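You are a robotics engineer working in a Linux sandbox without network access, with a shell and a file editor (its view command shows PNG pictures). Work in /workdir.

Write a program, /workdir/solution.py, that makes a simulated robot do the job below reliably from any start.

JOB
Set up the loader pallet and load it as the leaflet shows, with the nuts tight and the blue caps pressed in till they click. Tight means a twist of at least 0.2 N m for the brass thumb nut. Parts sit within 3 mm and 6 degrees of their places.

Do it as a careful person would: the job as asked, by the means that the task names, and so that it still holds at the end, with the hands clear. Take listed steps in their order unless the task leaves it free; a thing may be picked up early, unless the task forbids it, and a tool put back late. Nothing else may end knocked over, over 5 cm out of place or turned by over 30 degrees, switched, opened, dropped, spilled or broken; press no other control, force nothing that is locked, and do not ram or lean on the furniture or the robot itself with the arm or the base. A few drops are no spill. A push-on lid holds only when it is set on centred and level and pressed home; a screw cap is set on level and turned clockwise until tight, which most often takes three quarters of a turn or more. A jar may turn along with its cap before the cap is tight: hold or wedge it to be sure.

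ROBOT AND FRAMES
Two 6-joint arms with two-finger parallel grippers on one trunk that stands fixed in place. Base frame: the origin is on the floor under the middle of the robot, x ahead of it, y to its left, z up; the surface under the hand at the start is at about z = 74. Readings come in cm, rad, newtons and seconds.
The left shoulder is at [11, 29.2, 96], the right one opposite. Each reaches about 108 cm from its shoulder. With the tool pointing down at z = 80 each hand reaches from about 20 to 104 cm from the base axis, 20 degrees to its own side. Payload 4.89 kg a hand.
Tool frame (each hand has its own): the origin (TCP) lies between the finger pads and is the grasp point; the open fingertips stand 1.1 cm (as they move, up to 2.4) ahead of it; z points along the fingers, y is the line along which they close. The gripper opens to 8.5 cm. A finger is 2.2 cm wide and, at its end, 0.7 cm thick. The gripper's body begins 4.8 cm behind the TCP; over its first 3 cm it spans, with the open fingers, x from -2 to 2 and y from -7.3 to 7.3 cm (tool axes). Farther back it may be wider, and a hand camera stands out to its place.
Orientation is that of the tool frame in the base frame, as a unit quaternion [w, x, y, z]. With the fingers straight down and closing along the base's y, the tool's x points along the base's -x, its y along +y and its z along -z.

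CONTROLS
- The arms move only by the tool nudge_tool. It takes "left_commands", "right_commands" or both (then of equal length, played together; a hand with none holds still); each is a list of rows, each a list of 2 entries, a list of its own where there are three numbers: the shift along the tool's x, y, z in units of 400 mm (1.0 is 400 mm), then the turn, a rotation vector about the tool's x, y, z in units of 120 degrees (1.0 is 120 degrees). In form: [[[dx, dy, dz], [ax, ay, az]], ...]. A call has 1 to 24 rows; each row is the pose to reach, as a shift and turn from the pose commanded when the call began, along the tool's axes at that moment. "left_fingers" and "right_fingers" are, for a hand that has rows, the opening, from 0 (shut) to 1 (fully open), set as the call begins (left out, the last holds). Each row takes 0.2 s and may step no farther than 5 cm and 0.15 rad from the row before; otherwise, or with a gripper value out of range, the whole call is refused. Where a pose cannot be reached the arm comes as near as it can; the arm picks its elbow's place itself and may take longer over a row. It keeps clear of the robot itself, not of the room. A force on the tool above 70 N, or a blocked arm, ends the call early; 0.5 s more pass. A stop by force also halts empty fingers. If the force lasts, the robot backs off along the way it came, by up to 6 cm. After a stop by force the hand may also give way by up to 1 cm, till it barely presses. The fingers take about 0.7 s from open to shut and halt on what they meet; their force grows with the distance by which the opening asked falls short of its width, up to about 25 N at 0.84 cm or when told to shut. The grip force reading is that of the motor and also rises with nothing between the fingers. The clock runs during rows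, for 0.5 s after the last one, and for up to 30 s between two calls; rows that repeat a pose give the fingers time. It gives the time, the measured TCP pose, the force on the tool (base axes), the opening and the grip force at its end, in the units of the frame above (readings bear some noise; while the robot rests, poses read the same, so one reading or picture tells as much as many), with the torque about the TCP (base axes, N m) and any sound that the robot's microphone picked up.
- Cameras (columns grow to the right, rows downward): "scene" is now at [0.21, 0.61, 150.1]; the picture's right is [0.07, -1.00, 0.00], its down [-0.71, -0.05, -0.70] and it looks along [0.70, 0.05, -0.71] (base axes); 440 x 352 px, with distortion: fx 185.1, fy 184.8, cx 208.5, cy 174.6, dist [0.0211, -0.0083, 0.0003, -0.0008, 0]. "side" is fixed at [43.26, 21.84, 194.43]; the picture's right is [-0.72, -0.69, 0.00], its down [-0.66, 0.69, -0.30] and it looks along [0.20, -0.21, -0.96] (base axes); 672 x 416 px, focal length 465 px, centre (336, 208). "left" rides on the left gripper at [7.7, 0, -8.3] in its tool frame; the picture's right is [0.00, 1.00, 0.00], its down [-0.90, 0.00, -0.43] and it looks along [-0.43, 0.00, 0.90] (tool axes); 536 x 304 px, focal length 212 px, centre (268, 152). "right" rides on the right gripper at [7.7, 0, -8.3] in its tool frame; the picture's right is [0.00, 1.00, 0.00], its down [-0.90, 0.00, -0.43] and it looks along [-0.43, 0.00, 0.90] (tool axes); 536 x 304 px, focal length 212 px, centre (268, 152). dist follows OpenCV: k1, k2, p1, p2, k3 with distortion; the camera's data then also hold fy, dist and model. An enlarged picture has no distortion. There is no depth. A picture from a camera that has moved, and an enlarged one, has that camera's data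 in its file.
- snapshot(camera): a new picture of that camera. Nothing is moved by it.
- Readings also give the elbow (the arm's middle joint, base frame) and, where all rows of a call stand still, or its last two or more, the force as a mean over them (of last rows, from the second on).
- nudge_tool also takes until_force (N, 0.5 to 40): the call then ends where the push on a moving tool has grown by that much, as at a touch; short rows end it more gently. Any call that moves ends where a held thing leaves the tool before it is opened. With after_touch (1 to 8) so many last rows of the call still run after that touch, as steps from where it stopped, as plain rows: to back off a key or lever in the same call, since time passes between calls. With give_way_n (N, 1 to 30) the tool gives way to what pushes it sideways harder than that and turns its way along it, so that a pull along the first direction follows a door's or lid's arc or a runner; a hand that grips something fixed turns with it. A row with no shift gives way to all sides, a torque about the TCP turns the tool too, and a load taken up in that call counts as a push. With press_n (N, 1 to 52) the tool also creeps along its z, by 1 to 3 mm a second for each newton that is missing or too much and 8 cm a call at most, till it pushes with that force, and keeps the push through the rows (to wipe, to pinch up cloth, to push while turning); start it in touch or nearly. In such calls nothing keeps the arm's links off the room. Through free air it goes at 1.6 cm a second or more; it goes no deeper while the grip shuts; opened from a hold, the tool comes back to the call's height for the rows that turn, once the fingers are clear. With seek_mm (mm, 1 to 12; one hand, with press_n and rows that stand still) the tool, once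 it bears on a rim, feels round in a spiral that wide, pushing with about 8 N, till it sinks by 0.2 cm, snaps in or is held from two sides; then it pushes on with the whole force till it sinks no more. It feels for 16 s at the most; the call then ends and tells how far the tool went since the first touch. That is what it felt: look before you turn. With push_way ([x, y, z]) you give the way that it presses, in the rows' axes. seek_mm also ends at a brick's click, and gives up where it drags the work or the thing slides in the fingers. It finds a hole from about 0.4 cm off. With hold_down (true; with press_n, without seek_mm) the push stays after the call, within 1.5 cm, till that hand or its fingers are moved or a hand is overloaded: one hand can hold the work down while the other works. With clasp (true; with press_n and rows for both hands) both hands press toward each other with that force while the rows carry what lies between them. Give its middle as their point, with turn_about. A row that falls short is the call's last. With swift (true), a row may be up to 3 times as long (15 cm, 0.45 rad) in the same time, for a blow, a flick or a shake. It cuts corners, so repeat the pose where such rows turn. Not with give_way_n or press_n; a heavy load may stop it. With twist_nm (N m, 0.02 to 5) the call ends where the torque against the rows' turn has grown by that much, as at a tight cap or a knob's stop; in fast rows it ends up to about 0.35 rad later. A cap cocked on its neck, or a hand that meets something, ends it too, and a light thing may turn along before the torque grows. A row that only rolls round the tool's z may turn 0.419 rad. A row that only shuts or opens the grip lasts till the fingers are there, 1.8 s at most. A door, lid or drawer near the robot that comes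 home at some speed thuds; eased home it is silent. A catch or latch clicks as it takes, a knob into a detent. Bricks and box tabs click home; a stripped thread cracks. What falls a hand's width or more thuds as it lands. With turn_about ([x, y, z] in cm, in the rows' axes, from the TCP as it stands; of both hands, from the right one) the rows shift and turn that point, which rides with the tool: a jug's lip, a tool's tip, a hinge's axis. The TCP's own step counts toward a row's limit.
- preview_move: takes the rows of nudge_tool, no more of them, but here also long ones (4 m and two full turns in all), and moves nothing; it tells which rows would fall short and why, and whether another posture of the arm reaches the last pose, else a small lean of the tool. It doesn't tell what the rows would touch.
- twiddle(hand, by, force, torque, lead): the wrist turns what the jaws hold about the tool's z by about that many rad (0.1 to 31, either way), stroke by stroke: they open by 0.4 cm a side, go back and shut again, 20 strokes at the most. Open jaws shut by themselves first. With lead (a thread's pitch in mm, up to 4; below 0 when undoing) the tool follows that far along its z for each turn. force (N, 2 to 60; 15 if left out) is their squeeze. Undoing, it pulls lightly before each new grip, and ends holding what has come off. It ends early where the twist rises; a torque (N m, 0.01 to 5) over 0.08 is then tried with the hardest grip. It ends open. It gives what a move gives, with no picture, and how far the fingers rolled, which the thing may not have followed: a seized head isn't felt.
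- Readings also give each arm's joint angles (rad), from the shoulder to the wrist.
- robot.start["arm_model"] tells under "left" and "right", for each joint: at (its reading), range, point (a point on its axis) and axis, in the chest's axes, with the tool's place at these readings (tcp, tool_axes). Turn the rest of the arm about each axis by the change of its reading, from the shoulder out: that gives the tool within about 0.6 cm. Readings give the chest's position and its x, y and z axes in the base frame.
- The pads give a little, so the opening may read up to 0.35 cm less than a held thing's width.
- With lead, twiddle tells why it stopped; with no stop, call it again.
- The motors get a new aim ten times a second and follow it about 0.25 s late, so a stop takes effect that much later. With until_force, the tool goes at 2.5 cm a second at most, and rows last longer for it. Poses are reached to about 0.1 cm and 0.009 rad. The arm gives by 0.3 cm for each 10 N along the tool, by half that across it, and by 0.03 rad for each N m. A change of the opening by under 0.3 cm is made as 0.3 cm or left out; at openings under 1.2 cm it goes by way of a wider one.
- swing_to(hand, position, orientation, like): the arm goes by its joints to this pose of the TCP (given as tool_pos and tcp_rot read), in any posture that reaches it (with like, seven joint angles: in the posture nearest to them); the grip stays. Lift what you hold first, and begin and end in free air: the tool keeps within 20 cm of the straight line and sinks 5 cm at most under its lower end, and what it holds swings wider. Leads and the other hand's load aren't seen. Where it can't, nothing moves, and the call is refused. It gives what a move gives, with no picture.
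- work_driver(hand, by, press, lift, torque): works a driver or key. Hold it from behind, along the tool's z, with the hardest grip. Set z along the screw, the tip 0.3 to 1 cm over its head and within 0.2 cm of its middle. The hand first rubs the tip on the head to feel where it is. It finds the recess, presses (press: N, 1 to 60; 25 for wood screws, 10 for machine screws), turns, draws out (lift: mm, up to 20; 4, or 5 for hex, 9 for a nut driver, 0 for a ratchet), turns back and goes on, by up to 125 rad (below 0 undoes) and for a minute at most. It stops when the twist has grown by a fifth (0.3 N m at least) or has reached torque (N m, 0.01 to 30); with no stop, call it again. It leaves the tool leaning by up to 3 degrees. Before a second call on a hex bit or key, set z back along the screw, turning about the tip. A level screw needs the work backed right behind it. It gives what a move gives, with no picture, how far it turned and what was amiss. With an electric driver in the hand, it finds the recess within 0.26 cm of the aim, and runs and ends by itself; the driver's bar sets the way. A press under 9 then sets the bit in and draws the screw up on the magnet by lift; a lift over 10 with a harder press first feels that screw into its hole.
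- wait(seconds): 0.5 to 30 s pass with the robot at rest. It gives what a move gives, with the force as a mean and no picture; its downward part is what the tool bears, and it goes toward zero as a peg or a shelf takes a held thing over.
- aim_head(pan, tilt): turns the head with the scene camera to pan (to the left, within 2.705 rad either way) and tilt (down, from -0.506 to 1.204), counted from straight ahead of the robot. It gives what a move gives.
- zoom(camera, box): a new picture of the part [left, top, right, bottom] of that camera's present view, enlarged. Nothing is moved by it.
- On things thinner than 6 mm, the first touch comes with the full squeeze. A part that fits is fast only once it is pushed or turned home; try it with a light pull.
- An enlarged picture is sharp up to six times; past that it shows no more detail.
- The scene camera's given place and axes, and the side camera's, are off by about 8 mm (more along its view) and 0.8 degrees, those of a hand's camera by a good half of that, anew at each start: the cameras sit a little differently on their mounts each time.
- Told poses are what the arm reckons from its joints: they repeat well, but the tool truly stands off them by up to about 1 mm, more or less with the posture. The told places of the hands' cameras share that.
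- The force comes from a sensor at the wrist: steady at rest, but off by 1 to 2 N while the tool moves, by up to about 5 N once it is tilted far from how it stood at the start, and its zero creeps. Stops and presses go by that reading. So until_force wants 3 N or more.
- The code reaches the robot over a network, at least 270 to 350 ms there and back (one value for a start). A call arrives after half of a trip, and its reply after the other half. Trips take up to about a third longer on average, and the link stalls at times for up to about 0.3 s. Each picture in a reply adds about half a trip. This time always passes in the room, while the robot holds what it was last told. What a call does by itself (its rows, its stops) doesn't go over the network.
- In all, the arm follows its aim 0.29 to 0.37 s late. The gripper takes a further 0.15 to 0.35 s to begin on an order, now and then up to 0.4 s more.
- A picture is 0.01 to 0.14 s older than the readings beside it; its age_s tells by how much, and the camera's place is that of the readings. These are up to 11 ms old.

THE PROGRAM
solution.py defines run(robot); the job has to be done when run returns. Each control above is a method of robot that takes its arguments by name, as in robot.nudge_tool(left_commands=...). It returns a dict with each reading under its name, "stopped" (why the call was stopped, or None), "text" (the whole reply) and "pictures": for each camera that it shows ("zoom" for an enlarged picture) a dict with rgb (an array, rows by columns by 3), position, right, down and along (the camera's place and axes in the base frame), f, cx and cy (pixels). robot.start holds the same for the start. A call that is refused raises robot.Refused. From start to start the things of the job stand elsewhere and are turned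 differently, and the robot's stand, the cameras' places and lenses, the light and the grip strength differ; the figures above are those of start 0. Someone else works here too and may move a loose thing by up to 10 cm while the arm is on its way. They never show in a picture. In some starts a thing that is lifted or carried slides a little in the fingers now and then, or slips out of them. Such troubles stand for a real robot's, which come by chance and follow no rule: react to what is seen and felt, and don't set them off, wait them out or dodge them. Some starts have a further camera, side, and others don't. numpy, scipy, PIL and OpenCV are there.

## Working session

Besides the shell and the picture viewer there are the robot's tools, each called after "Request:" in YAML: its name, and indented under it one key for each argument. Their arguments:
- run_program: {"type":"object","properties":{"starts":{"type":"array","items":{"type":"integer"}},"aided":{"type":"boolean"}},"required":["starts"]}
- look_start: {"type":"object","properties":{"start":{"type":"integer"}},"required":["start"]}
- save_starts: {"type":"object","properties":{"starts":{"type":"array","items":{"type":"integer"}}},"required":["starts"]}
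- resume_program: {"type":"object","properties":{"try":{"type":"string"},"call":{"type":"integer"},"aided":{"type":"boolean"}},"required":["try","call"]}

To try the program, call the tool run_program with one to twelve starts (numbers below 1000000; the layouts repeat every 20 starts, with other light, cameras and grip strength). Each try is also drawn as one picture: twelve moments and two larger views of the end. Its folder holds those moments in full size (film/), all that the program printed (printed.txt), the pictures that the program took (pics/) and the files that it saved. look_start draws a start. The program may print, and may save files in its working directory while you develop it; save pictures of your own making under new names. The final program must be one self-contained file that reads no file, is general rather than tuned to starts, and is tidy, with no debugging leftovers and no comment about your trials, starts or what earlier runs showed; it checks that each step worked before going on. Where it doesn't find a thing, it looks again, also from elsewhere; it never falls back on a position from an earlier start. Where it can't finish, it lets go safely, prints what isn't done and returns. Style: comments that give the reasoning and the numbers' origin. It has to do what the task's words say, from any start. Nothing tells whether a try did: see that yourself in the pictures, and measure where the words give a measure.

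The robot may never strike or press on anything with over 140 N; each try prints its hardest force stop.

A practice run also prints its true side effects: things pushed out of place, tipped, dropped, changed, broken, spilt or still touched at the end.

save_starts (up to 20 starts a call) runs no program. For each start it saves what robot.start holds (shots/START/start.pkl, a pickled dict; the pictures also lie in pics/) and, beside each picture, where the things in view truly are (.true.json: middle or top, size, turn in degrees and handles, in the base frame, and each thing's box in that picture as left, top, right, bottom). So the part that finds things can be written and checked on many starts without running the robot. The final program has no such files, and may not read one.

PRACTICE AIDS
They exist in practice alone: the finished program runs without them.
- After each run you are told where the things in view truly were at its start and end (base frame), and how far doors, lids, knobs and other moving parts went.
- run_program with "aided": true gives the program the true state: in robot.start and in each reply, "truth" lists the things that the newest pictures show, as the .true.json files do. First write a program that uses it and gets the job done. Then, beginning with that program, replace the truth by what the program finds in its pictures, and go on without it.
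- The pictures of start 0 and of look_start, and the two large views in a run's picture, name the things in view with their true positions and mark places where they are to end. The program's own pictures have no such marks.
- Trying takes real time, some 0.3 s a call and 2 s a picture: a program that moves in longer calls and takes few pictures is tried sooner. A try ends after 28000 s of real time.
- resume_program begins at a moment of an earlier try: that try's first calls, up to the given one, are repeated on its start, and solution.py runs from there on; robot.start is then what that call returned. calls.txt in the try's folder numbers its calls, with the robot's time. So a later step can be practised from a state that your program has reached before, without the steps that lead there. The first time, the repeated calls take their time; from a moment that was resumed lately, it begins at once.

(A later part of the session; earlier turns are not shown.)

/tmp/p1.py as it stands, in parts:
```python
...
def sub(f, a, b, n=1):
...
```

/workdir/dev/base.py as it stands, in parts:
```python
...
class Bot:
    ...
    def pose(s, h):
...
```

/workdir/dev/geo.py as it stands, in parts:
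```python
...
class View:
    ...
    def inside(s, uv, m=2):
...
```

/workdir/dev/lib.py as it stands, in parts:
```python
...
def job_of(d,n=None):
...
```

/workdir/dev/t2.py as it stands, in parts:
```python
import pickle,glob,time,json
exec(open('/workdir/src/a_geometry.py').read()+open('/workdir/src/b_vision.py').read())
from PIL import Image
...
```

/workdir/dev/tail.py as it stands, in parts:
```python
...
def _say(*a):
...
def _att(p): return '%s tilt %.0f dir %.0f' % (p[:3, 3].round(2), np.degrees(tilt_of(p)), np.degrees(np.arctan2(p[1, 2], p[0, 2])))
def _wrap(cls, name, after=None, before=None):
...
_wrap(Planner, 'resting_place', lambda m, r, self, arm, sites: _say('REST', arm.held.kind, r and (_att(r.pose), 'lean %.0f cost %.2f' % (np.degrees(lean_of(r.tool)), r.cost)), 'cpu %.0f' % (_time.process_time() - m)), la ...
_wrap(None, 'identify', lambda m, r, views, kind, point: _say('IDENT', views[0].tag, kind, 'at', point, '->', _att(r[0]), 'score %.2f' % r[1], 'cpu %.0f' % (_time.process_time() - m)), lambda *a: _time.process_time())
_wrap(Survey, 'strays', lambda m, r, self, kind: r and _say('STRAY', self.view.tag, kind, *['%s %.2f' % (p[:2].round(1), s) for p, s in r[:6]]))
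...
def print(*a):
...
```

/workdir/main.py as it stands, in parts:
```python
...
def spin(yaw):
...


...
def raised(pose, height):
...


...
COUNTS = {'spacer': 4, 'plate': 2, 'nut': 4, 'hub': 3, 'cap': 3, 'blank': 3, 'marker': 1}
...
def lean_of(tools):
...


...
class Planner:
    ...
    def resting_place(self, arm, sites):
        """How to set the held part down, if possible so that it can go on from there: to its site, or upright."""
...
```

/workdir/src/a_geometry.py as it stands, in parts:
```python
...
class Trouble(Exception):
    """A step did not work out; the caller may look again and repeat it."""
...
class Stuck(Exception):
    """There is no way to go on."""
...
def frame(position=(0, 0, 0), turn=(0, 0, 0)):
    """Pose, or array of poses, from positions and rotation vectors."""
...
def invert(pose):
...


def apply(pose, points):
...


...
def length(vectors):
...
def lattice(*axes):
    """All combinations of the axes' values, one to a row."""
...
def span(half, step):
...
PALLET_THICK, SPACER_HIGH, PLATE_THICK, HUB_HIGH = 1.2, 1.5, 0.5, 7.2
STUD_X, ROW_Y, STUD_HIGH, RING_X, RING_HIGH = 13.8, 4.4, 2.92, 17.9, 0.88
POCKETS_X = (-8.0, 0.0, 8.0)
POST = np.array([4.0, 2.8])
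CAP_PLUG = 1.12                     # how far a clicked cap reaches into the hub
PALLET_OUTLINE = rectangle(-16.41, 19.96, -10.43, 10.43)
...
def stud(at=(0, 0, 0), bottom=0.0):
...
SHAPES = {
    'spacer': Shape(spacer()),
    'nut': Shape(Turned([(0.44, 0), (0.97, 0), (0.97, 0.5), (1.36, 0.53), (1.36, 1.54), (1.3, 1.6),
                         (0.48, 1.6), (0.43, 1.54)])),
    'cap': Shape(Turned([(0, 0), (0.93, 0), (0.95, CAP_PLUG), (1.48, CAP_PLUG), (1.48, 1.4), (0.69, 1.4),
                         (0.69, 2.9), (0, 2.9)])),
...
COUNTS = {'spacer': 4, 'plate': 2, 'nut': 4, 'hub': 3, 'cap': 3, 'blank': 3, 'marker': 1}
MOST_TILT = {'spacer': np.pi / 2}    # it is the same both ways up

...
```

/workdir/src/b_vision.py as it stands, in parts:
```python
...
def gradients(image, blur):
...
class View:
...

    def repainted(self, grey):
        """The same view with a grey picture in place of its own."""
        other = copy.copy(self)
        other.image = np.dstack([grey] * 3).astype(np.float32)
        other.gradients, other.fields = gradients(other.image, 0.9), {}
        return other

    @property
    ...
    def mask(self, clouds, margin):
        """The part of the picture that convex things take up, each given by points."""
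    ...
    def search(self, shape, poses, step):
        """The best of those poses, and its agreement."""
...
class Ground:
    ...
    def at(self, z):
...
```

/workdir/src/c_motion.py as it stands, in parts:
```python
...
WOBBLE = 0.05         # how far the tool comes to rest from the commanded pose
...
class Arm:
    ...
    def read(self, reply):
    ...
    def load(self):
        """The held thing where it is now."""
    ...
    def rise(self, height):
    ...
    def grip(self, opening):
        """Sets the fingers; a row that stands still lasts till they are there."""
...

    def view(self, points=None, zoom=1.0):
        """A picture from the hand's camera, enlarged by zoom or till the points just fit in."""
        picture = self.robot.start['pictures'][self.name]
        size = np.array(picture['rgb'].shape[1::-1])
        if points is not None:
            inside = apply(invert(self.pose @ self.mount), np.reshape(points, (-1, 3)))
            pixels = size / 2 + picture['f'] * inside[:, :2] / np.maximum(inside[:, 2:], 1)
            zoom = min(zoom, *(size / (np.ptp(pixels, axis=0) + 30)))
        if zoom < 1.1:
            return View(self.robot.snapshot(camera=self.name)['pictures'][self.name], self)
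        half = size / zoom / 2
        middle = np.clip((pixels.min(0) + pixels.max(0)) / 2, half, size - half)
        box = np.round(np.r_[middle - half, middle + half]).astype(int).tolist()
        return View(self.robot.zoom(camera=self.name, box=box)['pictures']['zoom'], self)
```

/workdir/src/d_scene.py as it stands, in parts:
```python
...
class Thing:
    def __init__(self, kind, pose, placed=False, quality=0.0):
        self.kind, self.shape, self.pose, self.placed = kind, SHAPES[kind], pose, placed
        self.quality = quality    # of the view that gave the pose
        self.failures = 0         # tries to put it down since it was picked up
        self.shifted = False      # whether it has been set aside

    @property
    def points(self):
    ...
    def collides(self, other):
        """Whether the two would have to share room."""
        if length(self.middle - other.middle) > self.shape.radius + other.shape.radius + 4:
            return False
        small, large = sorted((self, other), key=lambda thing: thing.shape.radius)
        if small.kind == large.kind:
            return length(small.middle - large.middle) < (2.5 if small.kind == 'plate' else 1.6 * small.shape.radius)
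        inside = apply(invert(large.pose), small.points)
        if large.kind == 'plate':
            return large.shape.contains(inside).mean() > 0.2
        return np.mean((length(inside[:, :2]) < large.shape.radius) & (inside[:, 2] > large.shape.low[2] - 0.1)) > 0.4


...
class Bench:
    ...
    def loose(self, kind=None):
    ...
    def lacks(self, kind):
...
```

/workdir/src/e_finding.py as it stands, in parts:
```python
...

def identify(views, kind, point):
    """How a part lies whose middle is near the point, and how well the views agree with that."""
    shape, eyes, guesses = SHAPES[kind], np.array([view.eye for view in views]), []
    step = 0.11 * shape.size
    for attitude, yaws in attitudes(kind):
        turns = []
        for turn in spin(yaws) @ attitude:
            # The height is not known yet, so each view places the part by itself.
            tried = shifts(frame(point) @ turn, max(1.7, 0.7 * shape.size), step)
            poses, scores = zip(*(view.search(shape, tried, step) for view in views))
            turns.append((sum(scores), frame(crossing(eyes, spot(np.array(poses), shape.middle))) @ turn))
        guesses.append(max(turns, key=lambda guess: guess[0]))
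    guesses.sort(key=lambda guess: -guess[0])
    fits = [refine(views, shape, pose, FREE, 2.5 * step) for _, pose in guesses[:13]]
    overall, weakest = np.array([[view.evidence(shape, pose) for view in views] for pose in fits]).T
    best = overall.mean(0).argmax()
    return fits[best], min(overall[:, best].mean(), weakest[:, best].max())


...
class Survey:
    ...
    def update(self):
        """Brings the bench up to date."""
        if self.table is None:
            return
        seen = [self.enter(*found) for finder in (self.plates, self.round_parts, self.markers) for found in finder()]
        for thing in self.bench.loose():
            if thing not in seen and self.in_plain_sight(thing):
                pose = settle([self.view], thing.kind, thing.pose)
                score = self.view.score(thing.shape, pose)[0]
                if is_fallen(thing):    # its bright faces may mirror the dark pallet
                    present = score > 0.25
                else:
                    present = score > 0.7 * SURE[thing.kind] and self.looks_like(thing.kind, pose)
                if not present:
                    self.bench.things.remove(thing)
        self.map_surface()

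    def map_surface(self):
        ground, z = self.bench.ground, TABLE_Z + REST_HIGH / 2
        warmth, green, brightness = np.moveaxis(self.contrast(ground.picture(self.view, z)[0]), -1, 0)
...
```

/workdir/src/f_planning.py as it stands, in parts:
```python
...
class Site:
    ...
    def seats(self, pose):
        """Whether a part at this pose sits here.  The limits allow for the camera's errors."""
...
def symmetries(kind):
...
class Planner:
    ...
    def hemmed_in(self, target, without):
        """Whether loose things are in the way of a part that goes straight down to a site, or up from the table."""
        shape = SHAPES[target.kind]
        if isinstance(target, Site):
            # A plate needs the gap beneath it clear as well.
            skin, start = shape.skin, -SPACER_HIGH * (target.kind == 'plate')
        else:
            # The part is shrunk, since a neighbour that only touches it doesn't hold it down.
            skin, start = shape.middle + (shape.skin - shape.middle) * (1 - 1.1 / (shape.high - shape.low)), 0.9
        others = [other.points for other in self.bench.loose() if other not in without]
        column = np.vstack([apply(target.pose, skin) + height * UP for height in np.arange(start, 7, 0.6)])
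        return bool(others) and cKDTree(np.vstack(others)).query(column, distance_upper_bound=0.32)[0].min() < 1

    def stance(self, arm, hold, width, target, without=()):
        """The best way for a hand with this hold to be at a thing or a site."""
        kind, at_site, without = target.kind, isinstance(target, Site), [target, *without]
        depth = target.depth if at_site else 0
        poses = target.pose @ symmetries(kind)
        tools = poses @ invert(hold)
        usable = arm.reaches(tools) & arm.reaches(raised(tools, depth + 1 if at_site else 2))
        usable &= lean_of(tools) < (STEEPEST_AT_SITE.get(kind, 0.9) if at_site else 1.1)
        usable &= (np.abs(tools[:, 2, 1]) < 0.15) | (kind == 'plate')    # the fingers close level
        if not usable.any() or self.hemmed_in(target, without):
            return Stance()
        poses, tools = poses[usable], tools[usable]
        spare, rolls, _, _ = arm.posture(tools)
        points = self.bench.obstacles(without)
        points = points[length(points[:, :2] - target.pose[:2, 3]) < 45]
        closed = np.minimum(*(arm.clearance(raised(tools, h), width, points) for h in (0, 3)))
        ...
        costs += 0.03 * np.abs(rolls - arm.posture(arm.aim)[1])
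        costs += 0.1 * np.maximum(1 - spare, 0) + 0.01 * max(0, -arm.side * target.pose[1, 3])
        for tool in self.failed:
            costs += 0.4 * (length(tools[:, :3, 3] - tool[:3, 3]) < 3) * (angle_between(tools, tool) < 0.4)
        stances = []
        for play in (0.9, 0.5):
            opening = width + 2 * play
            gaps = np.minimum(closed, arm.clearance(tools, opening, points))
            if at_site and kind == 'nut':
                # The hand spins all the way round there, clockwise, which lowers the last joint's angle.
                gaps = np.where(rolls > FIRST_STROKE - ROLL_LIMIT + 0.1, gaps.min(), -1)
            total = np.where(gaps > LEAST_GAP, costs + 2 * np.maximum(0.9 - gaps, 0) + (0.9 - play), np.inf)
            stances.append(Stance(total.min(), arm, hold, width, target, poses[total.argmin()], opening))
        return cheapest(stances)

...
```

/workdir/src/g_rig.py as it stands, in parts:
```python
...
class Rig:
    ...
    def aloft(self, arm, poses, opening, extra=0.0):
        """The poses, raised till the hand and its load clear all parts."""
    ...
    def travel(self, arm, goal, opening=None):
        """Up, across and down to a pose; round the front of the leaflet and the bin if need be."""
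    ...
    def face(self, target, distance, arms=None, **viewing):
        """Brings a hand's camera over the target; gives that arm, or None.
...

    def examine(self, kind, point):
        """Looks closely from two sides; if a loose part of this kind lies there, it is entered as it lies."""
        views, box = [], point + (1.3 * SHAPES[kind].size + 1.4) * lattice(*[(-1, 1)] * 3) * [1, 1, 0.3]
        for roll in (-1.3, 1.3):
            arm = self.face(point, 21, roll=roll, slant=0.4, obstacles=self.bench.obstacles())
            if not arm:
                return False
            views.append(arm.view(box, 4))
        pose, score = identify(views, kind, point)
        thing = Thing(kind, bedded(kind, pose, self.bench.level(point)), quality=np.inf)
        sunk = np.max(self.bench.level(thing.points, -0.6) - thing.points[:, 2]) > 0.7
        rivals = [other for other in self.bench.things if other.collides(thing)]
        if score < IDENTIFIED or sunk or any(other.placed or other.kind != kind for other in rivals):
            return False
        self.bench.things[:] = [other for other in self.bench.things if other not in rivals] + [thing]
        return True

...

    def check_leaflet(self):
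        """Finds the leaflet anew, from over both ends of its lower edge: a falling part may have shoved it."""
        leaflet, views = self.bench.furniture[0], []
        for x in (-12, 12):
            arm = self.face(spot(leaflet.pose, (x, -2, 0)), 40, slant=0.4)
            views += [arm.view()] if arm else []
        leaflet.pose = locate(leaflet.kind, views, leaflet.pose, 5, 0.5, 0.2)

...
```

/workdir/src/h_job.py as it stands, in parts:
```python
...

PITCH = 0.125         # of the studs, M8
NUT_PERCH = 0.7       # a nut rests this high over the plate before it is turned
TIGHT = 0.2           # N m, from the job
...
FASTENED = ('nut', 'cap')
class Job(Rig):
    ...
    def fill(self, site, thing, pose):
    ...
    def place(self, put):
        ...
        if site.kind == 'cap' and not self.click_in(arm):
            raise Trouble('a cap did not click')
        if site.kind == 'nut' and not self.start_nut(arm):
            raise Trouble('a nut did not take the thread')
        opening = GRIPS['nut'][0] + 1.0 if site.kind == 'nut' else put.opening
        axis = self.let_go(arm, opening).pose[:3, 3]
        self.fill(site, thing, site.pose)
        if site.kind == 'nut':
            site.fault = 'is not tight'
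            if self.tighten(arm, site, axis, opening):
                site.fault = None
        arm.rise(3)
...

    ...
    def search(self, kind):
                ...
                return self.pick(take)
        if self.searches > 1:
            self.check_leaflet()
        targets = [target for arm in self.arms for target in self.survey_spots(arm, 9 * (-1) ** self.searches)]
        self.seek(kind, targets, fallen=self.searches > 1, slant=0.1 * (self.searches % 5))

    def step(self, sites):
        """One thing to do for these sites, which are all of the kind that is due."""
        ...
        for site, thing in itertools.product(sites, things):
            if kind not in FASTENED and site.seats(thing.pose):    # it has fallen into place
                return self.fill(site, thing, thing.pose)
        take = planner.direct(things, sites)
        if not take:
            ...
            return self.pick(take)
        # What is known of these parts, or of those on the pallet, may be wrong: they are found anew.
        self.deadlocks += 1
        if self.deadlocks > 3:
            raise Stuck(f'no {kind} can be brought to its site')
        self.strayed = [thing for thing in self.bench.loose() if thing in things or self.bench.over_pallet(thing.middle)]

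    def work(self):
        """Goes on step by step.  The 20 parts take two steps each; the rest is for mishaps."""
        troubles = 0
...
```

View /tmp/a.png

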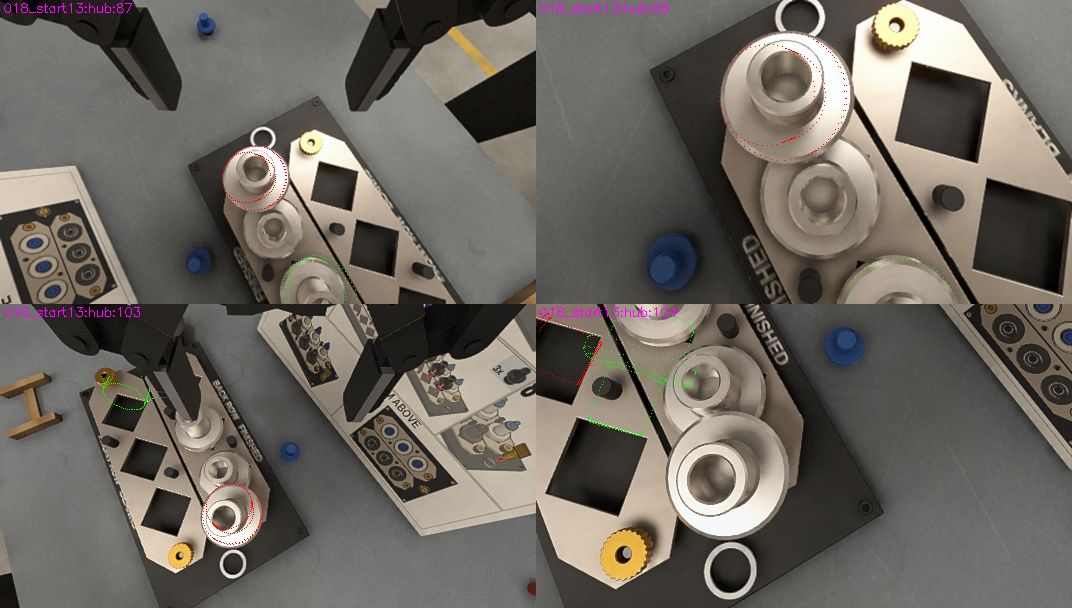

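```bash
cd /workdir; cat > /tmp/p.py <<'EOF'
exec(open('/tmp/p1.py').read())
sub('b_vision.py','''    def repainted(self, grey):
        """The same view with a grey picture in place of its own."""
        other = copy.copy(self)
        other.image = np.dstack([grey] * 3).astype(np.float32)
        other.gradients, other.fields = gradients(other.image, 0.9), {}
        return other
''','''    def repainted(self, image):
        """The same view with another picture, grey or coloured, in place of its own."""
        other = copy.copy(self)
        other.image = (np.atleast_3d(image) * np.ones(3)).astype(np.float32)
        other.gradients, other.fields = gradients(other.image, 0.9), {}
        return other

    def smeared(self, things):
        """The same view, with the things' edges blurred away."""
        masks = [thing.mask(self, 0.3)[..., None] for thing in things]
        return self.repainted(np.where(np.any(masks, 0), cv2.GaussianBlur(self.image, (0, 0), self.focal / 40), self.image))
''')
sub('e_finding.py','''def identify(views, kind, point):
    """How a part lies whose middle is near the point, and how well the views agree with that."""
    shape, eyes, guesses = SHAPES[kind], np.array([view.eye for view in views]), []
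    step = 0.11 * shape.size
''','''def identify(views, kind, point, reach, ignored):
    """How a part lies whose middle is within reach of the point, and how well the views agree with that."""
    shape, eyes, guesses = SHAPES[kind], np.array([view.eye for view in views]), []
    step, cleared = 0.11 * shape.size, [view.smeared(ignored) for view in views]
''')
sub('e_finding.py','''max(1.7, 0.7 * shape.size), step)''','''reach, step)''')
sub('e_finding.py','''view.search(shape, tried, step) for view in views))''','''view.search(shape, tried, step) for view in cleared))''')
sub('g_rig.py','''    def examine(self, kind, point):
''','''    def examine(self, kind, point, reach=1.7, ignored=()):
''')
sub('g_rig.py','''        views, box = [], point + (1.3 * SHAPES[kind].size + 1.4) * lattice(*[(-1, 1)] * 3) * [1, 1, 0.3]
        for roll in (-1.3, 1.3):
            arm = self.face(point, 21, roll''','''        views, reach = [], max(reach, 0.7 * SHAPES[kind].size)
        box = point + (SHAPES[kind].size + reach) * lattice(*[(-1, 1)] * 3) * [1, 1, 0.3]
        for roll in (-1.3, 1.3):
            arm = self.face(point, 19.3 + reach, roll''')
sub('g_rig.py','''identify(views, kind, point)''','''identify(views, kind, point, reach, ignored)''')
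sub('g_rig.py','''    def check_leaflet(self):''','''    def comb_pallet(self, kind):
        """Metal on metal makes no patch of colour, so a hub or blank on the plates is sought by its edges alone."""
        for x, y in lattice([-12, 0, 12], [5, -5]):
            if self.bench.lacks(kind):
                self.examine(kind, self.bench.at(x, y, 5), 6.5, [thing for thing in self.bench.things if thing.kind in LARGE])

    def check_leaflet(self):''')
sub('a_geometry.py','''MOST_TILT = {''','''LARGE = ('hub', 'blank')
MOST_TILT = {''')
sub('d_scene.py','''        self.shifted = False      # whether it has been set aside
''','''        self.shifted = False      # whether it has been set aside
        self.screwed = False      # whether it is on a thread
''')
sub('d_scene.py','''        return np.mean((length(inside[:, :2]) < large.shape.radius) & (inside[:, 2] > large.shape.low[2] - 0.1)) > 0.4
''','''        between = (inside[:, 2] > large.shape.low[2] - 0.1) & (inside[:, 2] < large.shape.high[2] + 0.5)
        return np.mean(between & (length(inside[:, :2]) < large.shape.radius)) > 0.4
''')
sub('f_planning.py','''        if isinstance(target, Site):
            # A plate needs the gap beneath it clear as well.
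            skin, start = shape.skin, -SPACER_HIGH * (target.kind == 'plate')
        else:
''','''        if isinstance(target, Site):
            skin, start = shape.skin, 0
            if target.kind == 'plate':    # its pockets and the gap beneath it have to be clear as well
                skin, start = np.vstack([skin, lattice(span(11.5, 0.5), span(3.5, 0.5), [0])]), -SPACER_HIGH
        else:
''')
sub('f_planning.py','''        depth = target.depth if at_site else 0
        poses = target.pose @ symmetries(kind)''','''        depth, fitted = target.depth if at_site else 0, at_site or target.screwed
        poses = target.pose @ symmetries(kind)''')
sub('f_planning.py','''0.9) if at_site else 1.1)''','''0.9) if fitted else 1.1)''')
sub('f_planning.py','''            if at_site and kind == 'nut':''','''            if fitted and kind == 'nut':''')
sub('c_motion.py','''    def view(self, points''','''    def unscrew(self):
        """Turns a gripped nut off its stud.  twiddle ends with open fingers, unless the nut has come off."""
        width = self.opening
        for _ in range(3):
            self.read(self.robot.twiddle(hand=self.name, by=-31, force=25, torque=0.8, lead=-10 * PITCH))
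            self.aim, self.doubt = self.pose, 2 * WOBBLE
            if self.opening < width + 0.3:
                return
        raise Trouble('a nut does not come off')

    def view(self, points''')
sub('h_job.py','''PITCH = 0.125         # of the studs, M8
''','')
sub('a_geometry.py','''CAP_PLUG = 1.12 ''','''PITCH = 0.125                       # of the studs, M8
CAP_PLUG = 1.12 ''')
sub('h_job.py','''        self.bench.things.remove(thing)
        arm.held, arm.hold, thing.failures = thing, take.hold.copy(), 0
        arm.hold[[0, 2], 3] = (invert(arm.pose) @ take.pose)[[0, 2], 3]    # along y the pads centre it
        arm.rise(3)
''','''        arm.hold = take.hold.copy()
        arm.hold[[0, 2], 3] = (invert(arm.pose) @ take.pose)[[0, 2], 3]    # along y the pads centre it
        if thing.screwed:
            arm.unscrew()
        self.bench.things.remove(thing)
        arm.held, thing.failures, thing.screwed = thing, 0, False
        arm.rise(3)
''')
sub('h_job.py','''            site.fault = 'is not tight'
''','''            site.fault, thing.screwed = 'is not tight', True
''')
sub('h_job.py','''        if self.searches > 1:
            self.check_leaflet()
        targets''','''        if kind in LARGE and self.searches % 2:
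            self.comb_pallet(kind)
            if self.bench.loose(kind):
                return
        if self.searches > 1:
            self.check_leaflet()
        targets''')
sub('h_job.py','''    def step(self, sites):''','''    def reopen(self, things):
        """A part in a pocket leaves the fingers no room, so that plate and its nuts count as loose again."""
        middles = [thing.middle for thing in things]
        for plate in [site for site in self.sites if site.kind == 'plate' and site.thing]:
            if np.all(np.abs(apply(invert(plate.pose), middles)) < (11, 3, 1.2), 1).any():
                for site in self.sites:
                    in_row = abs((invert(plate.pose) @ site.pose)[1, 3]) < 1
                    if in_row and site.thing and site.kind in ('plate', 'nut'):
                        site.thing.placed, site.thing, site.fault = False, None, None

    def step(self, sites):''')
sub('h_job.py','''            if kind not in FASTENED and site.seats(thing.pose):    # it has fallen into place
                return self.fill(site, thing, thing.pose)
''','''            if kind not in FASTENED and site.seats(thing.pose) and not planner.hemmed_in(site, [thing]):
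                return self.fill(site, thing, thing.pose)    # it has fallen into place
''')
sub('h_job.py','''        # What is known of these parts, or of those on the pallet, may be wrong: they are found anew.
        self.deadlocks += 1
        if self.deadlocks > 3:
            raise Stuck(f'no {kind} can be brought to its site')
        self.strayed''','''        self.deadlocks += 1
        if self.deadlocks > 6:
            raise Stuck(f'no {kind} can be brought to its site')
        if self.deadlocks % 2 == 0:
            return self.reopen(self.bench.loose())
        # What is known of these parts, or of those on the pallet, may be wrong: they are found anew.
        self.strayed''')
EOF
python3 /tmp/p.py
sed -i 's/lambda m, r, views, kind, point: _say/lambda m, r, views, kind, point, *a: _say/' dev/tail.py
cat >> dev/tail.py <<'EOF'
_wrap(Arm, 'unscrew', lambda m, r, self: _say('UNSCREW', self.pose[:3, 3], self.opening, self._r['text'][-400:].replace('\n', ' | ')))
_wrap(Job, 'reopen', lambda m, r, self, things: _say('REOPEN', [s.kind for s in self.sites if not s.thing]))
EOF
cat > dev/x_pocket.py <<'EOF'


# ---- test only: let parts go over the pallet, and see whether the job still gets done
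import os as _os2
_ohover = Job.hover
_slips = {'rng': None, 'done': {}}
def _hover(self, stance):
    arm = stance.arm
    if _slips['rng'] is None: _slips['rng'] = np.random.default_rng(int(abs(sum(self.robot.start['left_tool_pos'])) * 100) + SEED)
    rng = _slips['rng']
    if 'plan' not in _slips: _slips['plan'] = {'hub': 1, 'blank': 1, str(rng.choice(['nut', 'cap'])): 1}; _say('PLAN', _slips['plan'], _os2.getcwd())
    kind = arm.held and arm.held.kind
    left = sum(s.kind == kind and not s.thing for s in self.sites)
    if kind and isinstance(stance.target, Site) and _slips['plan'].get(kind) and rng.random() < 1 / left:
        _slips['plan'][kind] -= 1
        if kind in LARGE: x, y = rng.uniform(-13, 13), rng.uniform(-6, 6)
        else: x, y = rng.choice(POCKETS_X) + rng.uniform(-1.2, 1.2), (-ROW_Y if kind == 'cap' or rng.random() < 0.5 else ROW_Y) + rng.uniform(-1.2, 1.2)
        goal = frame(self.bench.at(x, y, 3) - stance.pose[:3, 3]) @ stance.tool
        goal = self.aloft(arm, goal, arm.opening)
        self.travel(arm, goal)
        _say('DROP', kind, _att(arm.load.pose), 'at %.1f %.1f' % (x, y))
        arm.grip(arm.opening + 1); arm.grip(0)
    return _ohover(self, stance)
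Job.hover = _hover
SEED = 0
EOF
dev/mk.sh dev/x_pocket.py; cp -r src dev/snap/020; cd dev; cat t21.py | head -30
```

```text
from lib import *
# plan the whole job on paper, from the first state of each run
for d in sys.argv[1:]:
    J=job_of(d); B,P=J.bench,J.planner; log=[]; t0=time.time()
    for it in range(60):
        waiting=[s for s in J.sites if not s.thing]
        if not waiting: break
        sites=[s for s in waiting if s.kind==waiting[0].kind]; kind=sites[0].kind
        things=B.loose(kind)
        if not things: log.append('NO '+kind); sites[0].thing=1; continue
        take=P.direct(things,sites); how='d'
        if not take:
            take=P.first(things); how='v'
            if not (take and P.first(sites,[take.target])): take=P.culprit(sites if take else things); how='c'
        if not take: log.append('STUCK '+kind); break
        a,t=take.arm,take.target; B.things.remove(t); a.held,a.hold,a.opening=t,take.hold,take.width; a.aim=a.pose=raised(take.tool,3)
        put=cheapest(P.loaded(a,s) for s in sites if t.kind==kind)
        if put: J.fill(put.target,t,put.target.pose); log.append('%s%s:%s%.0f'%(how,a.name[0],t.kind,np.degrees(lean_of(take.tool))))
        else:
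            put=P.resting_place(a,sites); log.append('[%s%s:%s aside %s]'%(how,a.name[0],t.kind,put and put.pose[:3,3].round(0)))
            if not put: break
            t.pose=put.pose; t.shifted=True
        B.things.append(t); a.held=None; a.aim=a.pose=raised(put.tool,3)
    print(d,'%.0fs'%(time.time()-t0),' '.join(log),flush=True)
```

```bash
cd /workdir/dev; cat > t32.py <<'EOF'
from lib import *
# the real step() on paper, with a part trapped in a pocket
import re
class Paper(Job):
    def pick(s,take):
        a,t=take.arm,take.target; s.bench.things.remove(t); a.held,a.hold,a.opening=t,take.hold,take.width; a.aim=a.pose=raised(take.tool,3); s.log.append('%s^%s%s%.0f'%(a.name[0],t.kind,'(unscrew)'*t.screwed,np.degrees(lean_of(take.tool)))); t.screwed=False; t.failures=0
    def place(s,put):
        a=put.arm; t=a.held; s.fill(put.target,t,put.target.pose); t.screwed=t.kind=='nut'; s.bench.things.append(t); a.held=None; a.aim=a.pose=raised(put.tool,3); s.log.append('in')
    def set_aside(s,a,sites):
        put=s.planner.resting_place(a,sites); t=a.held
        if not put: raise Stuck('no room')
        t.pose=put.pose; t.shifted=True; s.bench.things.append(t); a.held=None; a.aim=a.pose=raised(put.tool,3); s.log.append('aside%s'%put.pose[:2,3].round(0))
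    def recover(s,t): s.log.append('recover')
    def search(s,kind): raise Stuck('search '+kind)
    def inspect(s): pass
rng=np.random.default_rng(int(sys.argv[1]))
for d in sys.argv[2:]:
  for kind,tilt in (('nut',rng.choice([0,90,180])),('cap',rng.choice([68,115]))):
    ns=[int(m[1]) for m in re.finditer(r'STEP %s view (\d+)'%kind,open(f'/workdir/runs/{d}/moves.txt').read())]
    J=job_of(d,ns[0]); J.__class__=Paper; J.log=[]; B=J.bench; t0=time.time()
    for t in B.things: t.screwed=t.placed and t.kind=='nut'
    if len(B.loose(kind))<COUNTS[kind]: print('skip',d); continue
    t=B.loose(kind)[0]
    pose=frame(B.at(rng.choice(POCKETS_X)+rng.uniform(-.8,.8),(-1 if kind=='cap' else rng.choice([-1,1]))*ROW_Y+rng.uniform(-.8,.8),0))@spin(rng.uniform(0,6.28))@frame(turn=(0,np.radians(tilt),0))@frame(-t.shape.middle)
    t.pose=raised(pose,B.pallet.pose[2,3]-apply(pose,t.shape.skin)[:,2].min())
    try:
        for it in range(80):
            waiting=[s for s in J.sites if not s.thing]
            if not waiting or waiting[0].kind==('hub' if kind=='nut' else 'blank'): J.log.append('OK'); break
            J.step([s for s in waiting if s.kind==waiting[0].kind])
    except Stuck as e: J.log.append('STUCK %s'%e)
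    print(d,kind,tilt,'%.0fs'%(time.time()-t0),' '.join(J.log),flush=True)
EOF
(python3 t32.py 1 015_start20 015_start21 015_start24 015_start27 > /tmp/o1 2>&1 &); timeout 550 python3 t32.py 2 015_start28 015_start30 015_start34 015_start36; cat /tmp/o1
```

```text
015_start28 nut 180 34s l^nut0 in l^nut0 in l^nut0 aside[61. -2.] r^nut0 in recover r^nut(unscrew)0 aside[ 75. -37.] l^nut(unscrew)0 aside[75. 28.] r^plate0 aside[ 57. -50.] r^nut48 aside[60. -3.] r^plate0 in l^nut0 in r^nut0 in r^nut48 aside[ 76. -37.] r^nut20 in OK
015_start28 cap 68 18s r^cap0 in r^cap0 in recover r^nut(unscrew)0 aside[ 75. -37.] l^nut(unscrew)0 aside[61. -4.] r^plate0 aside[ 57. -50.] r^cap28 aside[ 58. -16.] r^plate0 in l^nut0 in r^nut0 in r^cap10 in OK
015_start30 nut 180 24s l^nut0 in l^nut0 in l^nut0 in recover l^nut(unscrew)0 aside[60. 24.] r^nut(unscrew)0 aside[ 87. -27.] r^plate0 aside[ 62. -55.] r^nut48 aside[80. 28.] r^plate0 in l^nut0 in r^nut0 in l^nut21 aside[60. 26.] l^nut36 aside[84. -8.] r^nut0 in OK
015_start30 cap 68 13s r^cap0 in r^cap0 in recover r^nut(unscrew)0 aside[ 87. -27.] l^nut(unscrew)0 aside[60. 23.] l^plate0 aside[60. 49.] l^cap21 aside[53. 27.] l^plate0 in r^nut0 in l^nut0 in l^cap10 in OK
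015_start34 nut 180 22s l^nut0 in l^nut0 in l^nut0 in recover l^nut(unscrew)0 aside[52. 27.] l^plate0 aside[47. 46.] r^nut48 aside[ 72. -34.] l^plate0 in l^nut0 in r^nut34 aside[ 76. -26.] r^nut21 aside[ 72. -36.] r^nut0 in OK
015_start34 cap 115 15s r^cap0 in r^cap0 in recover r^nut(unscrew)0 aside[ 76. -26.] l^nut(unscrew)0 aside[52. 27.] l^plate0 aside[47. 46.] r^cap0 aside[ 73. -36.] l^plate0 in r^nut0 in l^nut0 in r^cap28 aside[52. 27.] l^cap0 in OK
015_start36 nut 180 23s l^nut0 in l^nut0 in r^nut0 in recover r^nut(unscrew)0 aside[67. 11.] r^plate0 aside[ 46. -59.] r^nut48 aside[62. 15.] r^plate0 in l^nut0 in l^nut28 aside[67. 11.] l^nut37 aside[61. 15.] r^nut0 in OK
015_start36 cap 68 17s r^cap0 in r^cap0 in recover r^nut(unscrew)0 aside[ 48. -45.] r^nut(unscrew)0 aside[62. 12.] r^plate0 aside[ 47. -60.] r^cap0 aside[58. 19.] r^plate0 in l^nut0 in r^nut0 in l^cap20 in OK
015_start20 nut 90 42s l^nut0 in l^nut0 in l^nut11 aside[ 72. -27.] r^nut0 in recover l^nut(unscrew)0 aside[74. 26.] r^plate0 aside[ 96. -46.] r^nut21 aside[ 73. -30.] r^plate0 in l^nut0 in r^nut36 aside[ 75. -37.] r^nut0 in OK
Traceback (most recent call last):
  File "/workdir/dev/t32.py", line 20, in <module>
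    J=job_of(d,ns[0]); J.__class__=Paper; J.log=[]; B=J.bench; t0=time.time()
               ~~^^^
IndexError: list index out of range
```

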